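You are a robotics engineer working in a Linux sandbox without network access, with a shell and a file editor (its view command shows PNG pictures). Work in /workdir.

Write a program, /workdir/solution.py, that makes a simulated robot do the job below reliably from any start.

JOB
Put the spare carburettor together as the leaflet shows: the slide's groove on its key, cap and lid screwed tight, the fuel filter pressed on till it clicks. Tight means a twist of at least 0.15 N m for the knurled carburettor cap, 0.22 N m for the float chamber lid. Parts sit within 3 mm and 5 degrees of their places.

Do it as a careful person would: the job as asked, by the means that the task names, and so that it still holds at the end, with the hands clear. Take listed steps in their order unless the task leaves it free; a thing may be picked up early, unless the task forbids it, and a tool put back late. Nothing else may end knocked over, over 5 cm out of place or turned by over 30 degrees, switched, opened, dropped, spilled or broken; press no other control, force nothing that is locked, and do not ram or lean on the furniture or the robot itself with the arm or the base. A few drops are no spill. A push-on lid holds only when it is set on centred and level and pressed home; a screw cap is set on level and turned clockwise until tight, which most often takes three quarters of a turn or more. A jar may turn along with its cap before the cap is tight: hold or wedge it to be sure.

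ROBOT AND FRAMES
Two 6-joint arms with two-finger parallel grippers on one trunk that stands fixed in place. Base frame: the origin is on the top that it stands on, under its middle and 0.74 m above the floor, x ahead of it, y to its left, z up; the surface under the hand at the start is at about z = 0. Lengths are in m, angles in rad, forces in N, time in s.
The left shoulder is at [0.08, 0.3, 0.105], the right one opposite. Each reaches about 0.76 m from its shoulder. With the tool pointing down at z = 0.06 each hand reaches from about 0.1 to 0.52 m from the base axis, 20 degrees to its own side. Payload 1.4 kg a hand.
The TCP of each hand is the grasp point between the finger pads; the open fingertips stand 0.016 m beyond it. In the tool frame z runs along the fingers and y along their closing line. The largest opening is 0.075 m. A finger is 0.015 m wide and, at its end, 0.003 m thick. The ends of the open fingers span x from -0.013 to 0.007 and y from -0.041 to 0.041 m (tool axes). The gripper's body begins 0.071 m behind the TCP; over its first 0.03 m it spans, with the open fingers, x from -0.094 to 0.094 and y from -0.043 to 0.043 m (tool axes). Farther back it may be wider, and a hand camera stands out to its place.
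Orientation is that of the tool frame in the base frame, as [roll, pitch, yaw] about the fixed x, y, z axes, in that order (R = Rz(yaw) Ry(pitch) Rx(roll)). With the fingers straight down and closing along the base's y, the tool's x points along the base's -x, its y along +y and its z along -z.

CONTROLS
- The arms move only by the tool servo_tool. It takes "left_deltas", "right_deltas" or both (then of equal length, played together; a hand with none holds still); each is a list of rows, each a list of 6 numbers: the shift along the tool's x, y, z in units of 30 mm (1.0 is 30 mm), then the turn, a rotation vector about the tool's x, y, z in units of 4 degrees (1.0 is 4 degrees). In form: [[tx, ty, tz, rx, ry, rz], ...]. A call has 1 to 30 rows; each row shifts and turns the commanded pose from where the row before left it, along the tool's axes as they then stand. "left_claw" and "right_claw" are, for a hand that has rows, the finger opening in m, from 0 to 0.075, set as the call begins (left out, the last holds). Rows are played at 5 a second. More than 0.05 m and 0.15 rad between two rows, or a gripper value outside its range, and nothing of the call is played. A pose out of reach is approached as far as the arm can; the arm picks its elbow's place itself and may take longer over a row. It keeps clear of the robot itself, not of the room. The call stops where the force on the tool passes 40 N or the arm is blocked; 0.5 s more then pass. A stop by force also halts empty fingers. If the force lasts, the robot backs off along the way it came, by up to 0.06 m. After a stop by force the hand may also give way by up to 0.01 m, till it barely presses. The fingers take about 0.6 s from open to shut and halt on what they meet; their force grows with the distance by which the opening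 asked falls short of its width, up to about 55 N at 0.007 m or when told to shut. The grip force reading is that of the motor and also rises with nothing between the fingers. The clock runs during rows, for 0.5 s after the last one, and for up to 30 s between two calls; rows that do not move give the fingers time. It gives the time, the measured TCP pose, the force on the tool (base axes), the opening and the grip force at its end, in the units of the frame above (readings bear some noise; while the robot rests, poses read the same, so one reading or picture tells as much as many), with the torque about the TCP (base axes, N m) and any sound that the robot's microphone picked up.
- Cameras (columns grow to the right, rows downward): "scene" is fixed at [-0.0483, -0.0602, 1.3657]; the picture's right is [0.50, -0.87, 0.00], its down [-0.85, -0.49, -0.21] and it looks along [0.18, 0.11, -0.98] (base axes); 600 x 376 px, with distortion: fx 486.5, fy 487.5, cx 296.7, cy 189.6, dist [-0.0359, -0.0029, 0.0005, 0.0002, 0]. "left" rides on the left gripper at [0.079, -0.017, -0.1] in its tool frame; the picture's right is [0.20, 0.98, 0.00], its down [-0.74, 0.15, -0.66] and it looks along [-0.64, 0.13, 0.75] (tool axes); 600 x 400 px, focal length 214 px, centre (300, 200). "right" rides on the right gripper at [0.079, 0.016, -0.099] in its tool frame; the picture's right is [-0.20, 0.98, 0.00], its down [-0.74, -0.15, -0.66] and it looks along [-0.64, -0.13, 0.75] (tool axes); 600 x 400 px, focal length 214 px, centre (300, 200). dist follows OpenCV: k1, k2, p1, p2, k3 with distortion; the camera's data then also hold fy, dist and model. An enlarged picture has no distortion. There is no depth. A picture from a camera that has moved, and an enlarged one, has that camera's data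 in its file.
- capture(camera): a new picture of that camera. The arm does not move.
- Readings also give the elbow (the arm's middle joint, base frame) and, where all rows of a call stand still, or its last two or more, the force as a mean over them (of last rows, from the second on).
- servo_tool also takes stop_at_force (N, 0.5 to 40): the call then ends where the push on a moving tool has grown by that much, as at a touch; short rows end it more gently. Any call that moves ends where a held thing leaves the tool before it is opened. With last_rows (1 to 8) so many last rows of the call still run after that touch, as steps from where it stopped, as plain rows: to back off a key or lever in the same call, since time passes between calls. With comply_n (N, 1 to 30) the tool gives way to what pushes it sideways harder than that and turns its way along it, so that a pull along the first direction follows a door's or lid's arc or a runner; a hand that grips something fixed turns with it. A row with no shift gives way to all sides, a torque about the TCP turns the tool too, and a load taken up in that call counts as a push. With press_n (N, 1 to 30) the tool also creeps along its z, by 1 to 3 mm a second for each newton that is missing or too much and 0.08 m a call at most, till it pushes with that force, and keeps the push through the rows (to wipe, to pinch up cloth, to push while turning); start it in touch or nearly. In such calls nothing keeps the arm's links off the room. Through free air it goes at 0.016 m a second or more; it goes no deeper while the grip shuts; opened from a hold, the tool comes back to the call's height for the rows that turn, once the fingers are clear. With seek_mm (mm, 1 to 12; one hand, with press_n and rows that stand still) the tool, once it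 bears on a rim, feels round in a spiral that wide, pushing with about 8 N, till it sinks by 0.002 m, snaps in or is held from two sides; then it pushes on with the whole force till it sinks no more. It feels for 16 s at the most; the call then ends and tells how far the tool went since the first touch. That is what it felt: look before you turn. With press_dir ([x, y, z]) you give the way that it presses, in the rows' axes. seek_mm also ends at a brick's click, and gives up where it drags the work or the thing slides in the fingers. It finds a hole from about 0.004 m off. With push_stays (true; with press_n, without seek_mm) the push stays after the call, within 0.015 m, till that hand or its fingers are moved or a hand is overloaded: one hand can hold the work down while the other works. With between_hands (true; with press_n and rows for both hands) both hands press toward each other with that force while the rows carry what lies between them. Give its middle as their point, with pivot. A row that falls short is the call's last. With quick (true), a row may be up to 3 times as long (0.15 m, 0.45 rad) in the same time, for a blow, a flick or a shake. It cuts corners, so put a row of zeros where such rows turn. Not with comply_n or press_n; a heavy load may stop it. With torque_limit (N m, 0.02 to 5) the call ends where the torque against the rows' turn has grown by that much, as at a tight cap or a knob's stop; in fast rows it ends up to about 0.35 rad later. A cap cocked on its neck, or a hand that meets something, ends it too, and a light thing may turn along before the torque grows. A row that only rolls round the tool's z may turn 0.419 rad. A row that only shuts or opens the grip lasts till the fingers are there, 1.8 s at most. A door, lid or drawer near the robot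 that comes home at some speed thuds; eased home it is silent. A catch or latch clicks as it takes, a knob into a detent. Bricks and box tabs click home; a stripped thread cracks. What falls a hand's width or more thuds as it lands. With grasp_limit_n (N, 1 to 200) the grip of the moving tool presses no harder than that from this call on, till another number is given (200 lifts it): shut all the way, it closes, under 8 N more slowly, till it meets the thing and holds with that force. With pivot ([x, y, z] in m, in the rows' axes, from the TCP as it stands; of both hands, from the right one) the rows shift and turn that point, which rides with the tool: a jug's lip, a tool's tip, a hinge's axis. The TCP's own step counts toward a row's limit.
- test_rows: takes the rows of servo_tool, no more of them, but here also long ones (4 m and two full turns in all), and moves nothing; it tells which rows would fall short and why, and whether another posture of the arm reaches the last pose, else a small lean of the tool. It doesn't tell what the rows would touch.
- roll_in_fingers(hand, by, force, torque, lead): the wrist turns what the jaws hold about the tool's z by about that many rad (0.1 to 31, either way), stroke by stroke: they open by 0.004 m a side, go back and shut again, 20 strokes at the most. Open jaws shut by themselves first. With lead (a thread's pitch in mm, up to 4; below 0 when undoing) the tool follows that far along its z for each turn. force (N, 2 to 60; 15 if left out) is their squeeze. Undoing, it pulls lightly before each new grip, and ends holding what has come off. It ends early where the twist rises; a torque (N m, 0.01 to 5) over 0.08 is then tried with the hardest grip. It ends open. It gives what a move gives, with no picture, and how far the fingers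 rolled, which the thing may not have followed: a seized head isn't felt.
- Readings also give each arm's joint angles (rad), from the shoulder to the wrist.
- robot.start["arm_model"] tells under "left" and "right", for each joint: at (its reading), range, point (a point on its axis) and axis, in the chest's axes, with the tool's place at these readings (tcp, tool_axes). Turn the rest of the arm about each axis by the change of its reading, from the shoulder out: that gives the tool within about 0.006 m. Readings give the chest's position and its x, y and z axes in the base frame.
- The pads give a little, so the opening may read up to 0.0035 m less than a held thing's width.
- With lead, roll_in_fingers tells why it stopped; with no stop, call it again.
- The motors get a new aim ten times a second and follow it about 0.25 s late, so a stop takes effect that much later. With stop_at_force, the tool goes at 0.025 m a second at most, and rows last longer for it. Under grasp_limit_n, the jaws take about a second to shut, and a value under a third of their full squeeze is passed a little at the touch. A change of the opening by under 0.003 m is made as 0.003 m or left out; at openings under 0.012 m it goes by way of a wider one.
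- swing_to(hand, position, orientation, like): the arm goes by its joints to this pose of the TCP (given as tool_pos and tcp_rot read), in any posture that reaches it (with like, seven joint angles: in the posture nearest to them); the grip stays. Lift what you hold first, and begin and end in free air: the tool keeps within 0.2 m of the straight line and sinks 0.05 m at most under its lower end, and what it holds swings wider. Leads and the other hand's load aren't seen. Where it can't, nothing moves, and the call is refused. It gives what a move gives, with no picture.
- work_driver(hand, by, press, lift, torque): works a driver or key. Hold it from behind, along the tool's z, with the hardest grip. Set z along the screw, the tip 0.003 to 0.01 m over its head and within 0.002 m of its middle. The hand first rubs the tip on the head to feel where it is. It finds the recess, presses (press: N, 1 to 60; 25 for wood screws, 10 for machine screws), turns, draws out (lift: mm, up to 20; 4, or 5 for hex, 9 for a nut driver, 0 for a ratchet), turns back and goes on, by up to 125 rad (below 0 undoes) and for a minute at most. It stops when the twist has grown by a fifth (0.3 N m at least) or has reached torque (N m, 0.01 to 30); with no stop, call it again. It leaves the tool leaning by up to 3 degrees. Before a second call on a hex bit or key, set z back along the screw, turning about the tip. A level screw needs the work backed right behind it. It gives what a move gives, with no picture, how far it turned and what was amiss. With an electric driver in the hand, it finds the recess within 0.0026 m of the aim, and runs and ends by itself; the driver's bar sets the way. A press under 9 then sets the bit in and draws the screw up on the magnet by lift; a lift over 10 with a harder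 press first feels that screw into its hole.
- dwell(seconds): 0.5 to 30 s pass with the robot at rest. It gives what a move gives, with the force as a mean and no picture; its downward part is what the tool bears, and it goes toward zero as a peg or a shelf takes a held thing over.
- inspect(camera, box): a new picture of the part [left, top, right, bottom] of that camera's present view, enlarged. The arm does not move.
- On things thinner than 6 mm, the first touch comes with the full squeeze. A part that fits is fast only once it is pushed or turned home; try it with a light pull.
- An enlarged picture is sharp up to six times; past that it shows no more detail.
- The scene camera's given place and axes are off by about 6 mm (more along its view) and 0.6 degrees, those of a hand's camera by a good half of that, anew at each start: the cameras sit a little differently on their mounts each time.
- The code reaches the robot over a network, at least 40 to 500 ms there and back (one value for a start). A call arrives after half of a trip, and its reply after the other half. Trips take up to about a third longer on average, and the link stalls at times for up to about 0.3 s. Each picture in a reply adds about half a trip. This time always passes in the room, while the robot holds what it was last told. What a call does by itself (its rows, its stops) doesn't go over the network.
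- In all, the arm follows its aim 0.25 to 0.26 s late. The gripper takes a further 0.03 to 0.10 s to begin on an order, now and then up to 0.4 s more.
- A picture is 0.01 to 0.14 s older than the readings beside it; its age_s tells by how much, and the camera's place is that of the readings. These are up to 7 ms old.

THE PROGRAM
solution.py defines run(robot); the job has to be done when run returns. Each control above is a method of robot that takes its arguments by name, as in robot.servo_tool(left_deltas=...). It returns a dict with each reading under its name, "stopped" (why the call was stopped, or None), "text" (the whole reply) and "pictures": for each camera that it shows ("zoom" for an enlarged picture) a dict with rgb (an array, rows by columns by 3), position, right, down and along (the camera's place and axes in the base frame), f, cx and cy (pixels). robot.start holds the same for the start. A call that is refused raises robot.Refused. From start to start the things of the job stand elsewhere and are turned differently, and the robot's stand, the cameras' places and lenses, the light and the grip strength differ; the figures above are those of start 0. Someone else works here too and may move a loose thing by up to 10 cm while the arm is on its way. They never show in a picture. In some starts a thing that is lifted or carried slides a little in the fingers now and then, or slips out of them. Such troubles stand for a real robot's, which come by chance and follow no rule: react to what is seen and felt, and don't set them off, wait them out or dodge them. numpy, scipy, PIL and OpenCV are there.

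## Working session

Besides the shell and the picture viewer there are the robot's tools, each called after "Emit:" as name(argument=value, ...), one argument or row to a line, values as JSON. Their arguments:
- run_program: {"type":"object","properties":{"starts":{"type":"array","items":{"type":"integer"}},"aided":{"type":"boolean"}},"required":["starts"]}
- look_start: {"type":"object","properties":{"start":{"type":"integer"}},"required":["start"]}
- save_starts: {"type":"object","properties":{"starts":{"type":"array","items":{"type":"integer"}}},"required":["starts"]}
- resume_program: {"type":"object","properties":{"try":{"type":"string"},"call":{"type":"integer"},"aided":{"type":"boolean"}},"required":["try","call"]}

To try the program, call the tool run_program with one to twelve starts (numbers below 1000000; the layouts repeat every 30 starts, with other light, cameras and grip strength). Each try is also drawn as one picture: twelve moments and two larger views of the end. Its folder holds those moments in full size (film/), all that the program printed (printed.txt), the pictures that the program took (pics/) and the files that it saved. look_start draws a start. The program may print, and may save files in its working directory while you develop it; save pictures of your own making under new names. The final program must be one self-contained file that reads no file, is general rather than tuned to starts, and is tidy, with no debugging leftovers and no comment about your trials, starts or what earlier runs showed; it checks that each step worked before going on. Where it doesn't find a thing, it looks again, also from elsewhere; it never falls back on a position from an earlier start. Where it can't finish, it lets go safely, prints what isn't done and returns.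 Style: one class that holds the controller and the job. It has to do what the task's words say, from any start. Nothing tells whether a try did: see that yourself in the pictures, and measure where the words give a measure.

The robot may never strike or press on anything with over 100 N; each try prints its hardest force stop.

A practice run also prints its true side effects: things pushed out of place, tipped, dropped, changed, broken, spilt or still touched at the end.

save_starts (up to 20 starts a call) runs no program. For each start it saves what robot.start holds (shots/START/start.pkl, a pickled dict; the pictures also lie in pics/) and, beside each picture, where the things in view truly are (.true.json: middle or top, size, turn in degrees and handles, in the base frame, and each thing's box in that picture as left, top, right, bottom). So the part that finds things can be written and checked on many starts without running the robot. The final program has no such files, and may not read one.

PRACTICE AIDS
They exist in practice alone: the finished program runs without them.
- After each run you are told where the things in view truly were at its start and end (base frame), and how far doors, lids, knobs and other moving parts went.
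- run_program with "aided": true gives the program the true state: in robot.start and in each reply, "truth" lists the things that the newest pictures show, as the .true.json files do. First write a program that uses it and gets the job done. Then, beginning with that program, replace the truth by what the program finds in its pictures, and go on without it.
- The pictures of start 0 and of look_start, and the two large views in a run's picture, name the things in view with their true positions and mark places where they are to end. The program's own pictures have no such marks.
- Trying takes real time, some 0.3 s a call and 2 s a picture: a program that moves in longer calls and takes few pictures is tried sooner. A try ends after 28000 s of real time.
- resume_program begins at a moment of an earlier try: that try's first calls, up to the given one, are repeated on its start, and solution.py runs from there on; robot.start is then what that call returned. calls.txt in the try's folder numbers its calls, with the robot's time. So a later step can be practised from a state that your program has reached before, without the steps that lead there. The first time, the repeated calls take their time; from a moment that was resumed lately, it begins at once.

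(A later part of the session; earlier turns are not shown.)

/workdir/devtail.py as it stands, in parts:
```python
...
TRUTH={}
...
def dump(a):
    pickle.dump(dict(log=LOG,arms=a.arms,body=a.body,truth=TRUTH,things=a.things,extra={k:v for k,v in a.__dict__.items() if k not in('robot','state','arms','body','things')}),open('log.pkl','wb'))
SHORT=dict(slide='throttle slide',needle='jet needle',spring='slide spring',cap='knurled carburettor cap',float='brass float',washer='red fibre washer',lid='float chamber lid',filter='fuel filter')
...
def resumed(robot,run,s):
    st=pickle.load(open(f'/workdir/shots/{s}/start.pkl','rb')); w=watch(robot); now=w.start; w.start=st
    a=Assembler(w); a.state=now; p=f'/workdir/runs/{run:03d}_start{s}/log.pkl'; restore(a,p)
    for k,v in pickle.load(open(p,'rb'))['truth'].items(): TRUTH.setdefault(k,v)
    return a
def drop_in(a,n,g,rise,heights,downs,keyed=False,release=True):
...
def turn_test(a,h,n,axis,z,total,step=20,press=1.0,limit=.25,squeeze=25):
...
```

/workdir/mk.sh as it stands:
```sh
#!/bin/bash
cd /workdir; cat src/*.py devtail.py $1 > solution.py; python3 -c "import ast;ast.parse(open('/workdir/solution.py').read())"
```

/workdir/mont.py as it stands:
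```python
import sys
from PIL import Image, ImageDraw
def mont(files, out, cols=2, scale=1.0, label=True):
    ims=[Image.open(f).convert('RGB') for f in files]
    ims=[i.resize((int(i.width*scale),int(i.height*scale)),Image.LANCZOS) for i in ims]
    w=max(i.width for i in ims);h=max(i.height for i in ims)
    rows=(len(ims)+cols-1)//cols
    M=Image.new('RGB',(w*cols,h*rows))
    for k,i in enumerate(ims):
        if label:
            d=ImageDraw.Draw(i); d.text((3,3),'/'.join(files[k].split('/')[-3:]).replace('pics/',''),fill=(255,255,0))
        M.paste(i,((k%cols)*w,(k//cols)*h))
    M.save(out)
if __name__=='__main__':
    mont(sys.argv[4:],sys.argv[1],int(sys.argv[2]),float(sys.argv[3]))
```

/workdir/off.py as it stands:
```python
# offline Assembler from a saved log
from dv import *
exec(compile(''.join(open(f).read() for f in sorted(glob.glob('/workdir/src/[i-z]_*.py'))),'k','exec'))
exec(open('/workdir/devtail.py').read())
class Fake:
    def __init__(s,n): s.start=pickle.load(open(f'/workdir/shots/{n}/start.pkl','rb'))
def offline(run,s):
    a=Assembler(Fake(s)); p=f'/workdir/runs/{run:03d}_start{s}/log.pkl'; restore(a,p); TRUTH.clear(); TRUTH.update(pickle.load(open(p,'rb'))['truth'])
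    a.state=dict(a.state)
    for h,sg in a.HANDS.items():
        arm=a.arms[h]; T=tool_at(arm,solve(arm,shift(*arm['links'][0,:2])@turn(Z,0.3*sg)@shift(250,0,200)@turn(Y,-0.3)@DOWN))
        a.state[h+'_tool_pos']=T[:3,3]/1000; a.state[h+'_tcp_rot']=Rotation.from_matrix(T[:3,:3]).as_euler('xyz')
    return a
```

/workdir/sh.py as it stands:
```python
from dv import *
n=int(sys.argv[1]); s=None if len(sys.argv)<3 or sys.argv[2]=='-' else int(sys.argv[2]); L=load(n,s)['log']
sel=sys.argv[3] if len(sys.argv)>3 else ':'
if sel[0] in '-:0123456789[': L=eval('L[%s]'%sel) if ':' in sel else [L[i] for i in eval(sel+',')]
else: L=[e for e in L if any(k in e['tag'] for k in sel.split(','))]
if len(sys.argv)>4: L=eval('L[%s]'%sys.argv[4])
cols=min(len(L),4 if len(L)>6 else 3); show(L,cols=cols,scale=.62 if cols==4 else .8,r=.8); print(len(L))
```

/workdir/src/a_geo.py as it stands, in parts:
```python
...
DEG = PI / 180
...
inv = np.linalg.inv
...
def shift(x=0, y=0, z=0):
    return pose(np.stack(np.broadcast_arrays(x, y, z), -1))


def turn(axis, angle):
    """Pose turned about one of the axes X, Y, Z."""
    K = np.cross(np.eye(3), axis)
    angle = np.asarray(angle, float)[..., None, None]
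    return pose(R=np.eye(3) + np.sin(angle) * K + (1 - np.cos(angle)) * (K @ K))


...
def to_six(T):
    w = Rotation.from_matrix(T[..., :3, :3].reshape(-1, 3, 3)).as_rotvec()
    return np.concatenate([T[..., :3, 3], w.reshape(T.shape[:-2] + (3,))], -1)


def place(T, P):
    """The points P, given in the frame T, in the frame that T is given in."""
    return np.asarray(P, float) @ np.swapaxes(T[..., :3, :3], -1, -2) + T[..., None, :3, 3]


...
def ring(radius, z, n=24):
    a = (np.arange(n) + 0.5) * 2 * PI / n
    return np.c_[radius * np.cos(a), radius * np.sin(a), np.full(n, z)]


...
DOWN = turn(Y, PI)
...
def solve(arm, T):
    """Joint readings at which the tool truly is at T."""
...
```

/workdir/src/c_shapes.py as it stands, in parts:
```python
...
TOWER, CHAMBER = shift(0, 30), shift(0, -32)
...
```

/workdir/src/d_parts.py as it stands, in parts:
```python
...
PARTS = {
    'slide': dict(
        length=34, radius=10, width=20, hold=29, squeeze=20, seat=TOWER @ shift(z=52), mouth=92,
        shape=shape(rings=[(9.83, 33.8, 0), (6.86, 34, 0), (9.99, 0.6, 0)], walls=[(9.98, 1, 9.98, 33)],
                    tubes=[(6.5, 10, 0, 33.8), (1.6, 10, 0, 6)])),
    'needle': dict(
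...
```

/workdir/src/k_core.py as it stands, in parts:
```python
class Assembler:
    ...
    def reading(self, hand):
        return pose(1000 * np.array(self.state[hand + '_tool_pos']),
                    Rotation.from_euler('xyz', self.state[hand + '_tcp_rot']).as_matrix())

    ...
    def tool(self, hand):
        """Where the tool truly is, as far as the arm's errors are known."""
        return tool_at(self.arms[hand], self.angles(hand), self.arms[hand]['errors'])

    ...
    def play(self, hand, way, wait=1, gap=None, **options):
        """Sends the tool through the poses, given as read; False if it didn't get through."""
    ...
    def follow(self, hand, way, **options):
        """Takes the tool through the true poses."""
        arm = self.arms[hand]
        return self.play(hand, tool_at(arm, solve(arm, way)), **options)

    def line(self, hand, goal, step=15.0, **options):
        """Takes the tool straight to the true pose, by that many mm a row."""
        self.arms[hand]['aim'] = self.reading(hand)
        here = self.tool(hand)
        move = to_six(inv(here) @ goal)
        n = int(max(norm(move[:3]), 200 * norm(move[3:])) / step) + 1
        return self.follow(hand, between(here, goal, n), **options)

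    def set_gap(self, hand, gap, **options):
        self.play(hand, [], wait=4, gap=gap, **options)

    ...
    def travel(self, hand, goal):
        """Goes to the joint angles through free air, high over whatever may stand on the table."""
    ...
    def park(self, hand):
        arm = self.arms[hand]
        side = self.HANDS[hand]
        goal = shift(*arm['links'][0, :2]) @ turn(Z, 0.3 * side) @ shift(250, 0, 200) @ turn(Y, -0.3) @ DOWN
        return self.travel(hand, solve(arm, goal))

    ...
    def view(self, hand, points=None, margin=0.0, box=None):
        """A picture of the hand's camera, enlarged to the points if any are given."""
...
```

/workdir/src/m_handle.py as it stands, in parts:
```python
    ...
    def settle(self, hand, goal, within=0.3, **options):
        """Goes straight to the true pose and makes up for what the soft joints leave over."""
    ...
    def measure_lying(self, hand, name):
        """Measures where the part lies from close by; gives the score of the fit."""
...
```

Emit:
resume_program(
  try="018_start4",
  call=308,
  aided=true,
)

```text
start 4: the program ran to its end; ended at 611 s after 34 calls; force stops 0; side effects: cb top is still touched; picture: runs/019_start4/film.png
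truly, at the start (base frame, m): spare carburettor middle [0.285, 0.077, 0.046], turned -90.0 degrees; throttle slide middle [0.411, 0.209, 0.017], turned 27.0 degrees; jet needle middle [0.385, 0.297, 0.033], turned -90.0 degrees; slide spring middle [0.223, 0.287, 0.013], turned -99.0 degrees; brass float middle [0.266, -0.058, 0.018], turned -120.0 degrees; red fibre washer middle [0.273, -0.251, 0.018], turned -84.0 degrees; knurled carburettor cap middle [0.468, 0.38, 0.013], turned 13.0 degrees; float chamber lid middle [0.486, -0.221, 0.013], turned 141.0 degrees; fuel filter middle [0.305, -0.326, 0.01], turned 47.0 degrees; slide parts board middle [0.345, 0.342, 0.023], turned -90.0 degrees; float parts board middle [0.313, -0.202, 0.01], turned -84.0 degrees; carburettor leaflet middle [0.609, 0.089, 0.133], turned -95.0 degrees
truly, at the end (base frame, m): spare carburettor middle [0.285, 0.077, 0.046], turned -90.0 degrees; brass float middle [0.266, -0.058, 0.018], turned -120.0 degrees; red fibre washer middle [0.273, -0.251, 0.018], turned -84.0 degrees; knurled carburettor cap middle [0.285, 0.107, 0.096], turned 132.0 degrees; float chamber lid middle [0.486, -0.221, 0.013], turned 141.0 degrees; fuel filter middle [0.305, -0.326, 0.01], turned 47.0 degrees; float parts board middle [0.313, -0.202, 0.01], turned -84.0 degrees; slide parts board middle [0.345, 0.342, 0.023], turned -90.0 degrees; carburettor leaflet middle [0.609, 0.089, 0.133], turned -95.0 degrees
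left hand): the torque grew by the amount asked; the commanded pose is now the measured one []
 210 z 100.66 yaw 75.9 lag [ 0.  0.  0.  0.  0. -0.] F [-0.7, 3.3, 0.2] T [0.0, 0.26, -0.15] gap 33.5 27.0 stopped in row 3 (left hand): the torque []
   TRUE cap [ 0. 30. 96.] yaw 152.0 tilt 0 [0.083, 0.109] {}
  +2 z 100.77 yaw 75.8 lag [ 1.05  1.19 -0.71  0.13  0.22  1.93] F [-1.1, 1.4, -0.1] T [-0.04, 0.02, 0.06] gap 33.1 53.3  []
  +4 z 100.85 yaw 75.4 lag [ 1.33  1.52 -0.7   0.12  0.23  3.52] F [0.1, -1.7, 0.0] T [-0.11, -0.29, 0.29] gap 33.1 53.4  []
  +6 z 100.94 yaw 73.8 lag [ 1.4   1.67 -0.59  0.13  0.49  3.93] F [1.5, -3.7, 0.5] T [-0.13, -0.32, 0.34] gap 33.1 52.7  []
   TRUE cap [ 0. 30. 96.] yaw 151.0 tilt 0 [0.083, 0.109] {}
  +8 z 100.90 yaw 72.0 lag [ 1.71  1.85 -0.68  0.01  0.42  4.14] F [0.4, -3.0, -0.1] T [-0.22, -0.36, 0.39] gap 33.1 53.0  []
  +10 z 100.78 yaw 70.0 lag [ 1.5   2.   -0.76  0.11  0.42  4.08] F [-1.8, 1.7, -1.0] T [-0.19, -0.42, 0.38] gap 33.1 52.7  []
  +12 z 100.83 yaw 68.3 lag [ 1.81  1.85 -0.78  0.    0.47  4.42] F [-1.0, -0.2, 0.4] T [-0.27, -0.36, 0.44] gap 33.1 52.3  []
   TRUE cap [ 0. 30. 96.] yaw 147.0 tilt 0 [0.083, 0.109] {}
  +14 z 100.73 yaw 66.3 lag [ 1.8   1.94 -0.87 -0.    0.47  4.41] F [-1.9, 2.4, 0.3] T [-0.29, -0.44, 0.43] gap 33.1 53.3  []
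  +16 z 100.70 yaw 64.5 lag [ 1.75  1.94 -0.85  0.23  0.34  4.62] F [-1.0, 1.0, 0.0] T [-0.29, -0.34, 0.41] gap 33.1 53.8  []
  +18 z 100.74 yaw 62.6 lag [ 1.76  2.02 -0.85  0.07  0.47  4.68] F [-1.7, 1.8, 0.1] T [-0.32, -0.39, 0.47] gap 33.1 53.5  []
   TRUE cap [ 0. 30. 96.] yaw 142.0 tilt 0 [0.083, 0.109] {}
  +20 z 100.76 yaw 60.3 lag [ 1.55  1.88 -0.75  0.25  0.61  4.39] F [1.3, -3.8, 1.4] T [0.09, -0.04, 0.52] gap 33.5 53.5  []
  +22 z 100.70 yaw 58.4 lag [ 1.79  1.97 -0.85  0.2   0.45  4.49] F [1.7, -2.5, 1.4] T [-0.37, -0.35, 0.43] gap 33.5 54.4  []
  +24 z 100.51 yaw 56.6 lag [ 1.64  2.19 -1.04  0.17  0.57  4.71] F [-0.9, 0.3, -0.6] T [-0.34, -0.31, 0.48] gap 33.5 54.4  []
   TRUE cap [ 0. 30. 96.] yaw 137.0 tilt 0 [0.083, 0.109] {}
  +26 z 100.46 yaw 54.5 lag [ 1.5   2.19 -1.03  0.31  0.59  4.59] F [-2.0, 0.5, 0.1] T [-0.34, -0.28, 0.46] gap 33.5 55.2  []
  +28 z 100.66 yaw 52.6 lag [ 1.79  2.1  -0.84  0.39  0.42  4.74] F [3.3, -7.0, 0.8] T [0.35, 0.31, 0.69] gap 33.5 54.6  []
  +30 z 100.52 yaw 50.9 lag [ 1.56  2.19 -1.04  0.19  0.44  4.96] F [0.8, -2.5, -0.2] T [-0.32, -0.36, 0.49] gap 33.5 55.5  []
   TRUE cap [ 0. 30. 96.] yaw 132.0 tilt 0 [0.083, 0.109] {}
```

```bash
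cd /workdir && head -8 runs/019_start4/printed.txt | cut -c1-220; cat runs/019_start4/calls.txt | tail -36 | head -18; python3 mont.py v/a.png 3 0.8 $(ls runs/019_start4/pics/*.png | tail -6 | head -3)
```

```text
  571 settle [ 0.06 -0.03 -0.13 -0.03 -0.12  0.35] [-0.94  0.08  0.03 -0.02 -0.14 -0.05]
 120 z 101.23 yaw 140.2 lag [-1.11  0.38  1.77 -0.   -0.15  1.69] F [2.1, -1.7, 4.0] T [0.18, -0.05, 0.21] gap 34.2 22.8  []
   ! servo_tool stopped in row 3 (left hand): the torque grew by the amount asked; the commanded pose is now the measured one []
 210 z 100.66 yaw 75.9 lag [ 0.  0.  0.  0.  0. -0.] F [-0.7, 3.3, 0.2] T [0.0, 0.26, -0.15] gap 33.5 27.0 stopped in row 3 (left hand): the torque []
   TRUE cap [ 0. 30. 96.] yaw 152.0 tilt 0 [0.083, 0.109] {}
  +2 z 100.77 yaw 75.8 lag [ 1.05  1.19 -0.71  0.13  0.22  1.93] F [-1.1, 1.4, -0.1] T [-0.04, 0.02, 0.06] gap 33.1 53.3  []
  +4 z 100.85 yaw 75.4 lag [ 1.33  1.52 -0.7   0.12  0.23  3.52] F [0.1, -1.7, 0.0] T [-0.11, -0.29, 0.29] gap 33.1 53.4  []
  +6 z 100.94 yaw 73.8 lag [ 1.4   1.67 -0.59  0.13  0.49  3.93] F [1.5, -3.7, 0.5] T [-0.13, -0.32, 0.34] gap 33.1 52.7  []
307 562.6 s servo_tool
308 562.8 s inspect
309 564.5 s servo_tool
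310 568.6 s servo_tool
311 569.8 s servo_tool
312 571.0 s servo_tool
313 573.9 s servo_tool
314 575.7 s servo_tool
315 577.6 s servo_tool
316 579.8 s servo_tool
317 582.5 s servo_tool
318 585.1 s servo_tool
319 588.0 s servo_tool
320 589.0 s servo_tool
321 589.2 s inspect
322 590.7 s servo_tool
323 592.0 s servo_tool
324 593.2 s servo_tool
```

View /workdir/runs/019_start4/film.png

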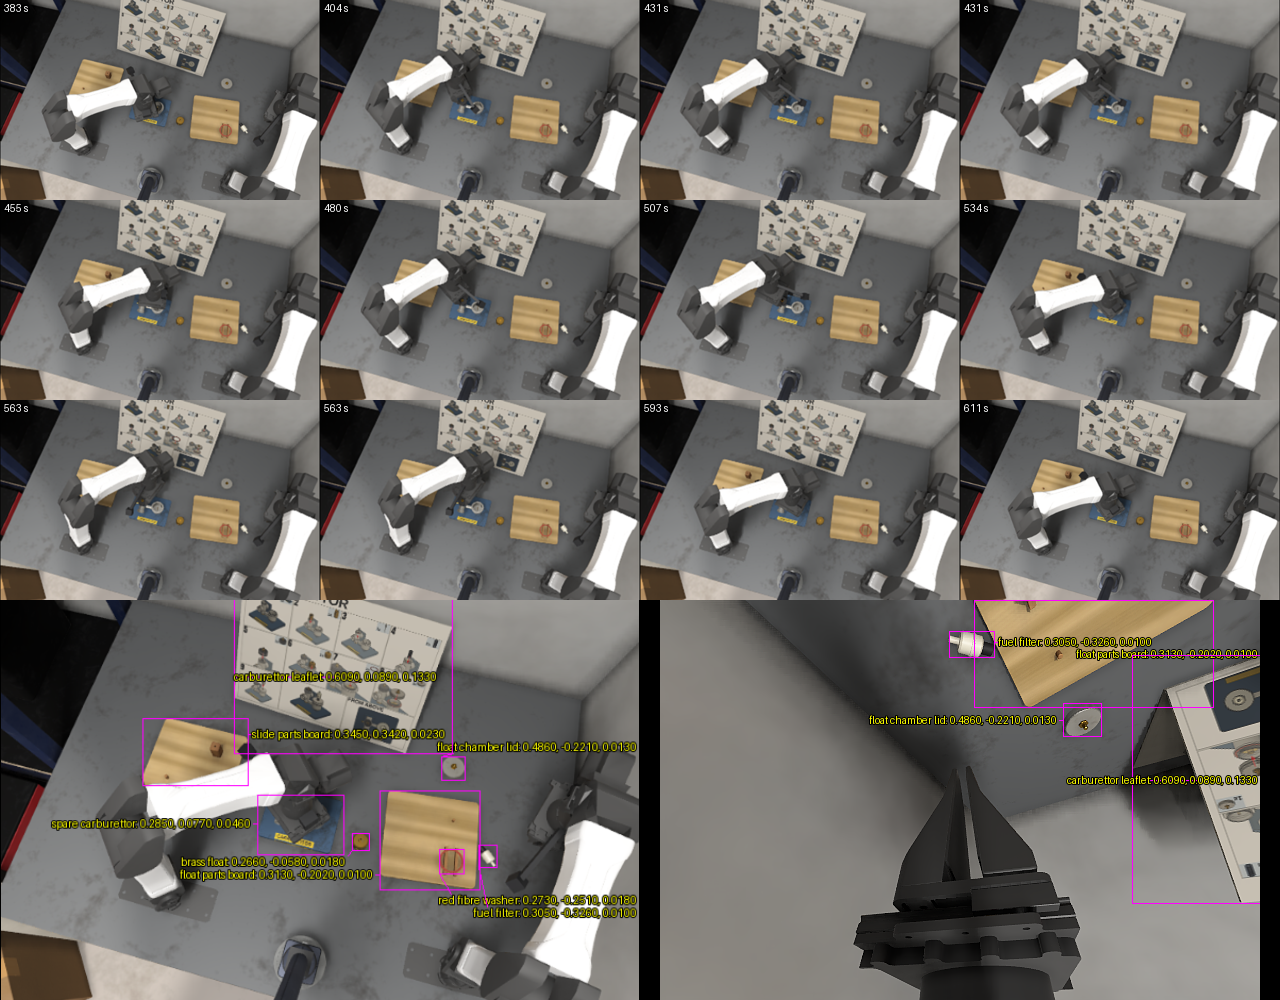

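```bash
cd /workdir && cat >> devtail.py <<'E'
def ramp_test(a,h,n,axis,z,steps):
    at=lambda yaw,dz=0:axis@shift(z=z+dz)@turn(Z,yaw)@DOWN@shift(1,0,-12)
    y=y0=np.arctan2(*(inv(axis)@a.tool(h)@DOWN)[1::-1,0]); a.play(h,[],wait=6,gap=0,grasp_limit_n=200); tot=0
    for st in steps:
        k=int(st/5)+1; a.follow(h,at(y-np.arange(1,k+1)/k*st*DEG,-1),wait=2); y-=st*DEG; tot+=st
        lag=to_six(inv(a.reading(h))@a.arms[h]['aim']); s=a.state
        a.view(h,place(axis,ring(20,z)),5); t=TRUTH[SHORT[n]]
        print(tot,'lag %.1f'%(lag[5]*57.3),'Tz',s[h+'_wrist_torque'][2],'Fz',s[h+'_force'][2],'grip',s[h+'_finger_force'],'true',t['yaw'],t['foot_top_z'][0],t['tilt'],TRUTH['spare carburettor']['yaw'],s['stopped'] or '',[l for l in s['text'].split('\n') if not l.startswith(('left','right','time','chest','stopped'))])
E
cat > x5.py <<'E'
def run(robot):
    a=resumed(robot,18,4)
    try:
        ramp_test(a,'left','cap',a.body@TOWER,89.5,[30,30,20]+[6]*12+[12]*6)
    finally: dump(a)
E
./mk.sh x5.py
```

```text
(no output)
```

Emit:
resume_program(
  try="019_start4",
  call=312,
  aided=true,
)

```text
start 4: the program ran to its end; ended at 612 s after 43 calls; force stops 0; side effects: cb top is still touched; picture: runs/020_start4/film.png
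truly, at the start (base frame, m): spare carburettor middle [0.285, 0.077, 0.046], turned -90.0 degrees; throttle slide middle [0.411, 0.209, 0.017], turned 27.0 degrees; jet needle middle [0.385, 0.297, 0.033], turned -90.0 degrees; slide spring middle [0.223, 0.287, 0.013], turned -99.0 degrees; brass float middle [0.266, -0.058, 0.018], turned -120.0 degrees; red fibre washer middle [0.273, -0.251, 0.018], turned -84.0 degrees; knurled carburettor cap middle [0.468, 0.38, 0.013], turned 13.0 degrees; float chamber lid middle [0.486, -0.221, 0.013], turned 141.0 degrees; fuel filter middle [0.305, -0.326, 0.01], turned 47.0 degrees; slide parts board middle [0.345, 0.342, 0.023], turned -90.0 degrees; float parts board middle [0.313, -0.202, 0.01], turned -84.0 degrees; carburettor leaflet middle [0.609, 0.089, 0.133], turned -95.0 degrees
truly, at the end (base frame, m): spare carburettor middle [0.285, 0.077, 0.046], turned -90.0 degrees; brass float middle [0.266, -0.058, 0.018], turned -120.0 degrees; red fibre washer middle [0.273, -0.251, 0.018], turned -84.0 degrees; knurled carburettor cap middle [0.285, 0.107, 0.096], turned 122.0 degrees; float chamber lid middle [0.486, -0.221, 0.013], turned 141.0 degrees; fuel filter middle [0.305, -0.326, 0.01], turned 47.0 degrees; float parts board middle [0.313, -0.202, 0.01], turned -84.0 degrees; slide parts board middle [0.345, 0.342, 0.023], turned -90.0 degrees; carburettor leaflet middle [0.609, 0.089, 0.133], turned -95.0 degrees
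30 lag 0.7 Tz 0.09 Fz 0.5 grip 55.4 true -115.0 0.084 0 -90.0  []
60 lag 0.1 Tz 0.06 Fz 0.1 grip 54.6 true -146.0 0.083 0 -90.0  []
80 lag 0.7 Tz 0.08 Fz 0.3 grip 55.3 true -165.0 0.083 0 -90.0  []
86 lag 0.8 Tz 0.1 Fz -0.1 grip 55.1 true -171.0 0.083 0 -90.0  []
92 lag 1.1 Tz 0.17 Fz 1.0 grip 55.3 true -177.0 0.083 0 -90.0  []
98 lag 1.2 Tz 0.18 Fz 0.3 grip 54.7 true 177.0 0.083 0 -90.0  []
104 lag 1.7 Tz 0.24 Fz -0.2 grip 54.6 true 172.0 0.083 0 -90.0  []
110 lag 1.7 Tz 0.34 Fz -0.2 grip 55.0 true 166.0 0.083 0 -90.0  []
116 lag 2.5 Tz 0.34 Fz -0.1 grip 55.0 true 160.0 0.083 0 -90.0  []
122 lag 2.4 Tz 0.42 Fz 0.2 grip 54.8 true 154.0 0.083 0 -90.0  []
128 lag 2.9 Tz 0.45 Fz 1.2 grip 54.9 true 149.0 0.083 0 -90.0  []
134 lag 3.3 Tz 0.46 Fz 1.7 grip 54.8 true 144.0 0.083 0 -90.0  []
140 lag 3.4 Tz 0.53 Fz 0.6 grip 55.0 true 138.0 0.083 0 -90.0  []
146 lag 3.7 Tz 0.62 Fz 1.7 grip 55.2 true 134.0 0.083 0 -90.0  []
152 lag 3.7 Tz 0.71 Fz 0.3 grip 54.7 true 131.0 0.083 0 -90.0  []
164 lag 2.6 Tz 0.38 Fz 2.4 grip 55.1 true 130.0 0.083 0 -90.0  []
176 lag 2.9 Tz 0.4 Fz 0.0 grip 55.1 true 129.0 0.083 0 -90.0  []
188 lag 3.2 Tz 0.57 Fz 1.2 grip 55.1 true 127.0 0.083 0 -90.0  []
200 lag 3.1 Tz 0.39 Fz 2.0 grip 55.9 true 125.0 0.083 0 -90.0  []
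212 lag 2.5 Tz 0.36 Fz -0.4 grip 54.5 true 124.0 0.083 0 -90.0  []
224 lag 4.0 Tz 0.55 Fz -0.2 grip 54.9 true 122.0 0.083 0 -90.0  []
```

```bash
cd /workdir
tail -1 runs/020_start4/calls.txt && cat > x5.py <<'E'
def run(robot):
    a=resumed(robot,20,4)
    try:
        a.set_gap('left',50); a.arms['left']['load']=None; a.line('left',shift(z=30)@a.tool('left')); a.park('left')
        a.things['cap']=(a.body@TOWER@shift(z=83),PARTS['cap']['shape'])
        h,_,_=drop_in(a,'float',CHAMBER@shift(z=46),34,(34,28,27),(20,14,8,4,0))
        if h=='left': a.park(h)
        drop_in(a,'washer',CHAMBER@shift(z=66),16,(16,8,7),(3,0))
        drop_in(a,'lid',CHAMBER@shift(z=66),18,(18,10,8),(4,2,0,-2,-3),release=False)
    finally: dump(a)
E
./mk.sh x5.py
```

```text
355 612.3 s inspect
```

Emit:
resume_program(
  try="020_start4",
  call=355,
  aided=true,
)

```text
start 4: the program ran to its end; ended at 793 s after 113 calls; force stops 0; side effects: cb lid is still touched; picture: runs/021_start4/film.png
truly, at the start (base frame, m): spare carburettor middle [0.285, 0.077, 0.046], turned -90.0 degrees; throttle slide middle [0.411, 0.209, 0.017], turned 27.0 degrees; jet needle middle [0.385, 0.297, 0.033], turned -90.0 degrees; slide spring middle [0.223, 0.287, 0.013], turned -99.0 degrees; brass float middle [0.266, -0.058, 0.018], turned -120.0 degrees; red fibre washer middle [0.273, -0.251, 0.018], turned -84.0 degrees; knurled carburettor cap middle [0.468, 0.38, 0.013], turned 13.0 degrees; float chamber lid middle [0.486, -0.221, 0.013], turned 141.0 degrees; fuel filter middle [0.305, -0.326, 0.01], turned 47.0 degrees; slide parts board middle [0.345, 0.342, 0.023], turned -90.0 degrees; float parts board middle [0.313, -0.202, 0.01], turned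 -84.0 degrees; carburettor leaflet middle [0.609, 0.089, 0.133], turned -95.0 degrees
truly, at the end (base frame, m): spare carburettor middle [0.285, 0.077, 0.046], turned -90.0 degrees; brass float middle [0.355, -0.047, 0.018], turned -122.0 degrees; red fibre washer middle [0.286, 0.046, 0.063], turned -121.0 degrees; knurled carburettor cap middle [0.285, 0.107, 0.096], turned 122.0 degrees; float chamber lid middle [0.285, 0.045, 0.079], turned -158.0 degrees; fuel filter middle [0.305, -0.326, 0.01], turned 47.0 degrees; slide parts board middle [0.345, 0.342, 0.023], turned -90.0 degrees; float parts board middle [0.313, -0.202, 0.01], turned -84.0 degrees; carburettor leaflet middle [0.609, 0.089, 0.133], turned -95.0 degrees
washer [  1. -32.  75.] yaw -121.0 tilt 0 [0.074, 0.076] {}
   z3 734 right tool [ -0.65 -29.43  85.15] lag [-0.23 -1.66 -2.8 ] F [0.6, 0.3, 0.8] [0.34, -0.36, 1.49] T [0.0, -0.02, 0.0] gap 49.7 6.9 []
   z0 736 right tool [ -1.02 -30.41  80.86] lag [ 0.17 -0.7  -1.5 ] F [2.2, 2.2, 0.4] [2.18, 2.43, 1.18] T [-0.01, 0.03, 0.0] gap 49.7 6.8 []
  736 held washer 0.71 [ 0.3   0.58 -0.  ] [ 0.25 -0.07 -0.59] [-2.   -0.29 12.36]
   TRUE washer [  1. -31.  70.] yaw -121.0 tilt 1 [0.068, 0.071] {}
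  738 after
   TRUE washer [  1. -31.  63.] yaw -121.0 tilt 0 [0.062, 0.064] {}
  738 plan lid right [240.   0. 170.] 13.00 67 0.75 0.47
  750 lying lid 0.60 [ 1.14  0.67  1.4   0.21  0.38 -0.04]
  756 settle [-0.03 -0.04 -0.92  0.14 -0.29  0.12] [ 0.17  0.3  -2.37  0.3  -0.08 -0.1 ]
  756 lying lid 0.59 [-0.56 -0.23  0.6  -0.16 -0.16  0.1 ]
  761 settle [-0.51 -0.   -0.28 -0.02  0.05 -0.04] [-0.22 -0.5   1.24 -0.05  0.16 -0.06]
  765 grip 50.00 16.40
  767 grip 50.00 15.90
  767 held lid 0.68 [-0.25  0.07  0.  ] [ 0.62 -0.04 -0.02] [-1.86 -0.04 19.19]
   TRUE lid [ 202. -298.   55.] yaw 141.0 tilt 0 [0.042, 0.069] {}
  773 body 0.52 [ 1.15 -0.3  -0.55 -1.03  0.66 -0.37]
  773 held lid 0.69 [-0.11  0.06  0.  ] [ 0.09  0.07 -0.12] [-1.76  0.03 19.07]
  779 settle [ 0.51  0.61 -0.81  0.07 -0.03  0.15] [-0.4  -0.6  -1.83  0.2   0.2   0.15]
  779 body 0.56 [-0.56  0.25 -0.29 -0.94  0.58 -0.09]
  779 held lid 0.69 [-0.01  0.05  0.  ] [ 0.05  0.01 -0.05] [-1.71  0.04 19.02]
  785 settle [-0.25  0.94  0.72  0.35  0.04 -0.02] [-0.18 -0.59  0.88 -0.37 -0.28 -0.16]
   TRUE lid [  1. -30.  87.] yaw -161.0 tilt 1 [0.073, 0.101] {}
   z4 786 right tool [  1.36 -32.23  90.3 ] lag [-0.13  0.26 -1.02] F [2.1, 3.7, 0.3] [2.44, 4.28, 0.57] T [-0.02, 0.0, 0.02] gap 50.0 16.1 []
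   z2 788 right tool [  1.07 -31.86  88.98] lag [ 0.13 -0.14 -1.72] F [1.9, 2.1, -0.6] [1.78, 2.48, 0.74] T [-0.01, 0.02, 0.03] gap 50.0 15.8 []
   z0 790 right tool [  1.2  -33.02  86.5 ] lag [-0.01  0.97 -1.22] F [2.4, 3.6, 1.1] [2.99, 4.56, 1.13] T [-0.13, 0.02, 0.02] gap 50.0 17.0 []
   z-2 792 right tool [  1.1  -32.92  86.21] lag [ 0.05  0.88 -2.93] F [2.1, 3.4, 3.5] [1.78, 2.63, 3.65] T [-0.01, 0.05, -0.01] gap 50.0 16.4 []
   z-3 793 right tool [  1.2  -33.23  85.91] lag [-0.07  1.18 -3.63] F [0.1, 0.6, 3.6] [0.42, 0.67, 3.99] T [-0.03, 0.06, 0.04] gap 50.0 16.3 []
  793 held lid 0.68 [ 1.28 -0.01 -0.03] [ 0.16 -0.22 -0.05] [-1.56 -0.18 18.97]
   TRUE lid [  0. -32.  79.] yaw -158.0 tilt 0 [0.066, 0.092] {}
```

```bash
cd /workdir && head -50 runs/021_start4/printed.txt | grep -v settle | cut -c1-200; python3 sh.py 21 4 'float,washer,lid,after'
```

```text
  623 plan float left [  0. -10.   0.] 11.00 25.60 1.00 1.00
  637 lying float 0.04 [ 7.93  8.89  0.27 -0.23  0.19 -0.05]
  642 lying float 0.07 [ 8.24 -1.48  0.48  0.41  0.07 -0.29]
  651 grip 0.40 0.10
  654 grip 0.40 0.10
  654 held float 0.09 [-0.13  0.34  0.15] [ 0.17 -0.03 -0.04] [ 2.82  0.31 42.27]
   TRUE float [  70. -124.   18.] yaw -122.0 tilt 0 [0.0, 0.036] {}
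  659 body 0.58 [ 0.07  0.29 -0.59 -0.17  0.2  -0.13]
  659 held float 0.11 [ 0.05 -0.5  -0.06] [0.79 0.02 0.05] [ 3.61  0.33 42.33]
  665 body 0.58 [ 0.47  1.07  0.11 -0.28  0.25 -0.03]
  665 held float 0.12 [ 0.27  1.9  -0.36] [ 0.41 -0.19 -0.42] [ 4.02  0.14 41.91]
   TRUE float [  70. -124.   18.] yaw -122.0 tilt 0 [0.0, 0.036] {}
   z20 672 left tool [ -4.05 -30.89 108.93] lag [-0.2  -0.2  -0.89] F [0.1, 0.8, -0.1] [0.47, -0.8, 1.6] T [0.01, 0.02, -0.02] gap 0.4 0.0 []
   z14 674 left tool [ -3.76 -30.71 103.86] lag [-0.52 -0.44 -1.79] F [-0.7, 0.8, 1.4] [-0.49, -0.11, 1.18] T [0.03, 0.02, -0.02] gap 0.4 0.0 []
   z8 675 left tool [ -4.44 -31.06  96.97] lag [ 0.16 -0.07 -0.89] F [1.2, 0.2, 0.7] [1.34, -1.39, 1.6] T [0.0, 0.03, -0.02] gap 0.4 0.0 []
   z4 677 left tool [ -3.85 -31.29  92.26] lag [-0.45  0.15 -0.19] F [-0.1, -0.3, 0.6] [0.7, -0.47, 1.45] T [0.04, 0.02, 0.0] gap 0.4 0.2 []
   z0 679 left tool [ -3.65 -31.84  89.16] lag [-0.67  0.66 -1.09] F [-0.5, -0.9, 0.5] [0.78, -0.93, 0.98] T [0.01, 0.01, -0.01] gap 0.4 0.1 []
  679 held float 0.25 [ 0.01 -1.39 -0.01] [ 0.63 -0.1  -1.89] [ 4.65  0.04 40.02]
   TRUE float [  70. -124.   18.] yaw -122.0 tilt 0 [0.0, 0.036] {}
  682 after
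   TRUE float [  70. -124.   18.] yaw -122.0 tilt 0 [0.0, 0.036] {}
  690 plan washer right [340.   0. 310.] 11.00 66.80 0.85 0.56
  697 lying washer 0.74 [-0.07 -0.67 -0.54  0.02  0.51 -0.04]
  702 lying washer 0.69 [-0.6  -0.53  0.27  0.04  0.02 -0.07]
  711 grip 49.70 7.10
  714 grip 49.70 7.50
  714 held washer 0.70 [ 0.11 -0.18  0.  ] [ 0.28 -0.72  0.52] [-1.91 -0.09 12.46]
   TRUE washer [ -12. -329.   61.] yaw -84.0 tilt 0 [0.06, 0.062] {}
  721 body 0.57 [ 0.14 -0.78 -0.21  0.03 -0.11 -0.03]
  721 held washer 0.69 [-0.1  -0.59 -0.01] [-0.33 -0.09  0.47] [-2.24 -0.18 12.93]
  727 body 0.56 [ 0.32 -0.98  0.42  0.01 -0.16 -0.11]
  727 held washer 0.68 [-0.38  0.16 -0.02] [-0.01 -0.04  0.01] [-2.25 -0.23 12.94]
   TRUE washer [  1. -32.  75.] yaw -121.0 tilt 0 [0.074, 0.076] {}
   z3 734 right tool [ -0.65 -29.43  85.15] lag [-0.23 -1.66 -2.8 ] F [0.6, 0.3, 0.8] [0.34, -0.36, 1.49] T [0.0, -0.02, 0.0] gap 49.7 6.9 []
   z0 736 right tool [ -1.02 -30.41  80.86] lag [ 0.17 -0.7  -1.5 ] F [2.2, 2.2, 0.4] [2.18, 2.43, 1.18] T [-0.01, 0.03, 0.0] gap 49.7 6.8 []
  736 held washer 0.71 [ 0.3   0.58 -0.  ] [ 0.25 -0.07 -0.59] [-2.   -0.29 12.36]
   TRUE washer [  1. -31.  70.] yaw -121.0 tilt 1 [0.068, 0.071] {}
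  738 after
   TRUE washer [  1. -31.  63.] yaw -121.0 tilt 0 [0.062, 0.064] {}
  738 plan lid right [240.   0. 170.] 13.00 67 0.75 0.47
  750 lying lid 0.60 [ 1.14  0.67  1.4   0.21  0.38 -0.04]
20
```

View /workdir/v/a.png

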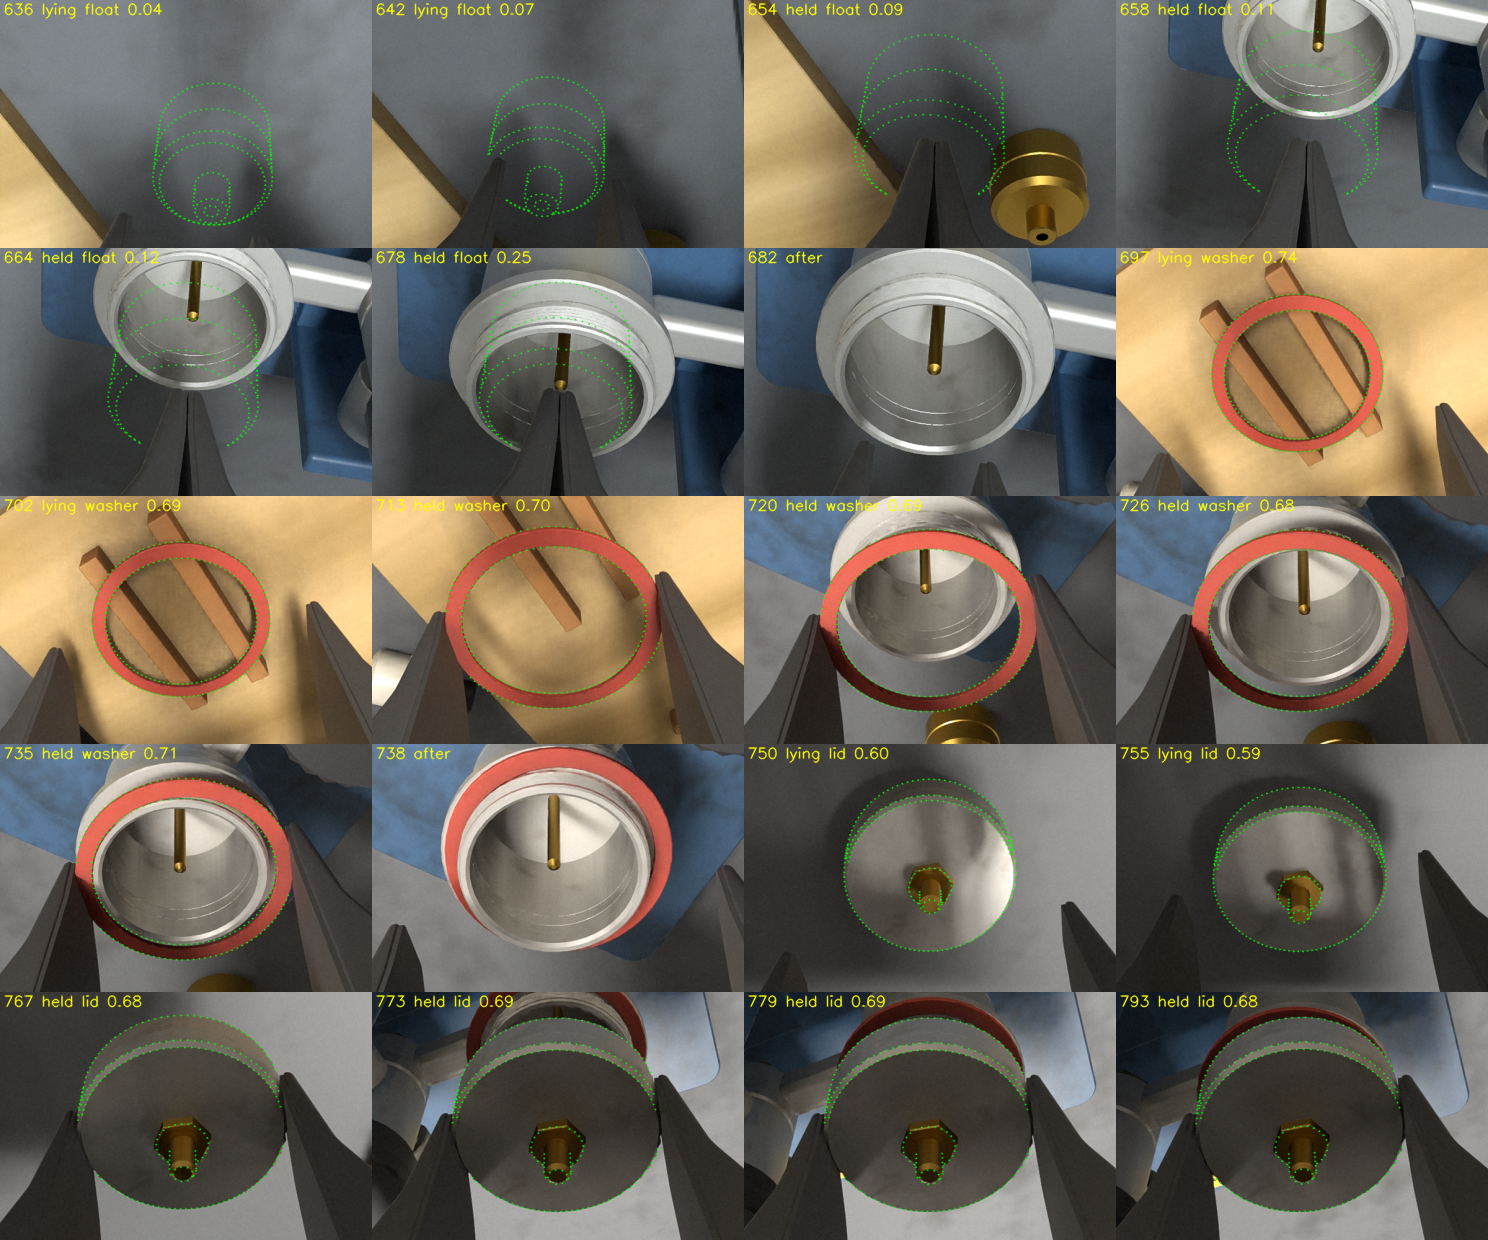

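```bash
cd /workdir && tail -1 runs/021_start4/calls.txt && cat > x5.py <<'E'
def run(robot):
    a=resumed(robot,21,4)
    try:
        a.set_gap('right',62); a.arms['right']['load']=None; a.line('right',shift(z=20)@a.tool('right')); a.park('right')
        a.things['lid']=(a.body@CHAMBER@shift(z=66),PARTS['lid']['shape']); a.set_gap('left',64)
        g=a.body@CHAMBER@shift(z=72.5)@turn(Z,-1)@DOWN@shift(1,0,-12)
        a.travel('left',solve(a.arms['left'],shift(z=30)@g)); a.measure_lying('left','lid'); a.settle('left',g)
        turn_test(a,'left','lid',a.body@CHAMBER,71.5,1500,step=30,press=1,squeeze=200,limit=.3)
    finally: dump(a)
E
./mk.sh x5.py
```

```text
468 793.3 s inspect
```

Emit:
resume_program(
  try="021_start4",
  call=468,
  aided=true,
)

```text
start 4: the program ran to its end; ended at 992 s after 111 calls; force stops 0; side effects: cb lid is still touched; picture: runs/022_start4/film.png
truly, at the start (base frame, m): spare carburettor middle [0.285, 0.077, 0.046], turned -90.0 degrees; throttle slide middle [0.411, 0.209, 0.017], turned 27.0 degrees; jet needle middle [0.385, 0.297, 0.033], turned -90.0 degrees; slide spring middle [0.223, 0.287, 0.013], turned -99.0 degrees; brass float middle [0.266, -0.058, 0.018], turned -120.0 degrees; red fibre washer middle [0.273, -0.251, 0.018], turned -84.0 degrees; knurled carburettor cap middle [0.468, 0.38, 0.013], turned 13.0 degrees; float chamber lid middle [0.486, -0.221, 0.013], turned 141.0 degrees; fuel filter middle [0.305, -0.326, 0.01], turned 47.0 degrees; slide parts board middle [0.345, 0.342, 0.023], turned -90.0 degrees; float parts board middle [0.313, -0.202, 0.01], turned -84.0 degrees; carburettor leaflet middle [0.609, 0.089, 0.133], turned -95.0 degrees
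truly, at the end (base frame, m): spare carburettor middle [0.264, 0.069, 0.046], turned -55.0 degrees; brass float middle [0.355, -0.047, 0.018], turned -122.0 degrees; red fibre washer middle [0.282, 0.044, 0.063], turned -87.0 degrees; knurled carburettor cap middle [0.247, 0.094, 0.096], turned 157.0 degrees; float chamber lid middle [0.283, 0.043, 0.076], turned -113.0 degrees; fuel filter middle [0.305, -0.326, 0.01], turned 47.0 degrees; float parts board middle [0.313, -0.202, 0.01], turned -84.0 degrees; slide parts board middle [0.345, 0.342, 0.023], turned -90.0 degrees; carburettor leaflet middle [0.609, 0.089, 0.133], turned -95.0 degrees
 (left hand): the torque grew by the amount asked; the commanded pose is now the measured one []
1140 z 83.15 yaw 59.7 lag [ 0. -0. -0. -0. -0.  0.] F [-0.9, 3.8, -0.1] T [-0.17, -0.08, -0.2] gap 49.0 52.6 stopped in row 3 (left hand): the torque []
   TRUE lid [ 19. -26.  76.] yaw -106.0 tilt 0 [0.063, 0.09] {}
  +2 z 83.19 yaw 59.8 lag [ 3.45  2.24 -0.34 -0.28  1.13  2.09] F [-4.4, 2.3, 0.2] T [0.14, 0.11, 0.13] gap 49.0 53.3  []
  +4 z 83.30 yaw 59.4 lag [ 3.68  2.43 -0.26 -0.14  1.54  3.77] F [1.2, -4.6, 4.1] T [0.17, 0.32, 0.51] gap 49.0 52.8  []
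  +6 z 82.87 yaw 58.9 lag [ 4.53  3.09 -0.77 -0.14  1.57  5.19] F [-3.4, 2.0, -0.9] T [-0.42, -0.27, 0.61] gap 49.0 52.7  []
   TRUE lid [ 19. -26.  76.] yaw -107.0 tilt 0 [0.063, 0.09] {}
  +8 z 83.04 yaw 57.5 lag [ 4.12  2.81 -0.57  0.07  1.76  5.82] F [0.6, -4.0, 3.4] T [0.18, 0.23, 0.82] gap 49.0 52.4  []
  +10 z 83.11 yaw 56.2 lag [ 4.01  3.2  -0.52  0.03  1.62  6.49] F [-1.0, -2.5, 0.2] T [-0.29, -0.3, 0.87] gap 49.0 52.9  []
  +12 z 83.00 yaw 54.7 lag [ 3.8   3.08 -0.61  0.18  1.71  7.  ] F [-1.4, -4.2, 1.2] T [-0.06, -0.07, 0.96] gap 49.3 53.0  []
   TRUE lid [ 19. -26.  76.] yaw -110.0 tilt 0 [0.063, 0.089] {}
  +14 z 82.99 yaw 52.8 lag [ 4.53  2.99 -0.66  0.26  1.83  7.12] F [-0.5, -5.0, 2.0] T [-0.17, -0.1, 1.02] gap 49.3 52.9  []
  +16 z 82.98 yaw 50.7 lag [ 3.91  2.91 -0.63  0.33  1.85  7.  ] F [-1.1, -4.8, 2.4] T [-0.21, -0.08, 0.96] gap 49.3 53.8  []
  +18 z 82.71 yaw 48.8 lag [ 4.12  2.98 -0.93  0.29  1.81  7.16] F [-0.6, -4.5, 3.9] T [-0.05, 0.1, 1.06] gap 49.3 54.3  []
   TRUE lid [ 19. -26.  76.] yaw -112.0 tilt 0 [0.063, 0.089] {}
  +20 z 82.76 yaw 46.6 lag [ 4.38  2.83 -0.86  0.44  2.07  6.89] F [0.5, -4.9, 4.0] T [-0.07, 0.15, 1.01] gap 49.7 55.1  []
  +22 z 82.65 yaw 44.1 lag [ 5.05  2.66 -1.02  0.41  2.3   6.44] F [0.0, -6.2, 5.4] T [0.13, 0.31, 0.99] gap 49.7 54.9  []
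  +24 z 82.93 yaw 41.5 lag [ 6.21  2.93 -0.63  0.77  2.35  5.87] F [-0.4, -4.6, 4.0] T [-0.33, -0.08, 0.8] gap 49.7 55.0  []
   TRUE lid [ 19. -26.  76.] yaw -113.0 tilt 0 [0.063, 0.089] {}
  +26 z 82.79 yaw 39.4 lag [ 6.39  2.8  -0.87  0.59  2.51  5.75] F [-0.6, -4.0, 2.0] T [-0.24, -0.07, 0.78] gap 49.7 55.2  []
  +28 z 82.54 yaw 35.8 lag [ 8.15  2.6  -1.28  0.2   2.62  4.14] F [-2.2, 0.8, 1.6] T [-0.12, 0.16, 0.48] gap 49.3 53.7  []
  +30 z 82.50 yaw 34.4 lag [ 8.67  2.48 -1.4   0.15  2.56  4.7 ] F [-0.5, -5.0, 4.8] T [0.43, 0.5, 0.75] gap 49.3 52.7  []
   TRUE lid [ 19. -26.  76.] yaw -113.0 tilt 0 [0.063, 0.089] {}
```

```bash
cd /workdir && head -24 runs/022_start4/printed.txt | grep -v settle | cut -c1-200
```

```text
  814 lying lid 0.66 [-0.49  0.97  1.82 -0.38 -0.26  0.05]
 120 z 85.78 yaw 134.0 lag [-18.06  -3.52   1.24   0.33  -5.31   4.77] F [-8.2, 6.5, -0.8] T [0.33, -0.4, 0.11] gap 49.0 53.9  []
   TRUE lid [ 19. -26.  79.] yaw 57.0 tilt 0 [0.066, 0.092] {}
 240 z 82.71 yaw -140.3 lag [-0.68 -1.47  0.31  0.14 -0.05  0.48] F [-3.8, 2.9, 0.0] T [0.02, -0.04, 0.08] gap 49.7 54.4  []
 360 z 82.70 yaw 100.5 lag [ 0.89  2.    0.31 -0.1   0.32  1.23] F [-3.7, -1.0, -0.1] T [0.1, -0.65, 0.11] gap 49.3 54.8  []
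   TRUE lid [ 19. -26.  78.] yaw -153.0 tilt 0 [0.065, 0.091] {}
 480 z 82.78 yaw -140.5 lag [-0.9  -1.52  0.31  0.25 -0.3   0.15] F [-4.1, 3.8, 0.2] T [-0.49, -0.42, 0.11] gap 49.7 54.3  []
 600 z 82.86 yaw 100.7 lag [ 0.62  2.36  0.44 -0.2   0.2   1.38] F [-0.5, -3.7, 0.8] T [0.14, -0.37, 0.08] gap 49.7 53.7  []
   TRUE lid [ 19. -26.  78.] yaw -32.0 tilt 0 [0.065, 0.091] {}
 720 z 83.17 yaw -139.8 lag [-1.74 -1.58  0.7   0.49 -0.08  0.59] F [-1.0, 1.3, 1.3] T [0.09, 0.04, 0.05] gap 49.0 54.9  []
 840 z 82.98 yaw 100.8 lag [ 0.82  2.4   0.43 -0.32 -0.2   1.2 ] F [-0.4, -3.3, 2.5] T [0.09, -0.45, 0.1] gap 49.0 54.1  []
   TRUE lid [ 19. -26.  77.] yaw 87.0 tilt 0 [0.064, 0.09] {}
 960 z 83.47 yaw -139.7 lag [-1.11 -1.68  1.1   0.09 -0.13  0.43] F [-2.2, 5.0, -0.4] T [-0.57, -0.28, 0.08] gap 49.7 54.9  []
1080 z 83.26 yaw 100.5 lag [ 2.08  3.11  0.95 -0.33  0.95  0.68] F [-1.8, 2.0, -1.0] T [-0.07, -0.25, 0.07] gap 49.3 54.8  []
   ! servo_tool stopped in row 3 (left hand): the torque grew by the amount asked; the commanded pose is now the measured one []
1140 z 83.15 yaw 59.7 lag [ 0. -0. -0. -0. -0.  0.] F [-0.9, 3.8, -0.1] T [-0.17, -0.08, -0.2] gap 49.0 52.6 stopped in row 3 (left hand): the torque []
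   TRUE lid [ 19. -26.  76.] yaw -106.0 tilt 0 [0.063, 0.09] {}
  +2 z 83.19 yaw 59.8 lag [ 3.45  2.24 -0.34 -0.28  1.13  2.09] F [-4.4, 2.3, 0.2] T [0.14, 0.11, 0.13] gap 49.0 53.3  []
```

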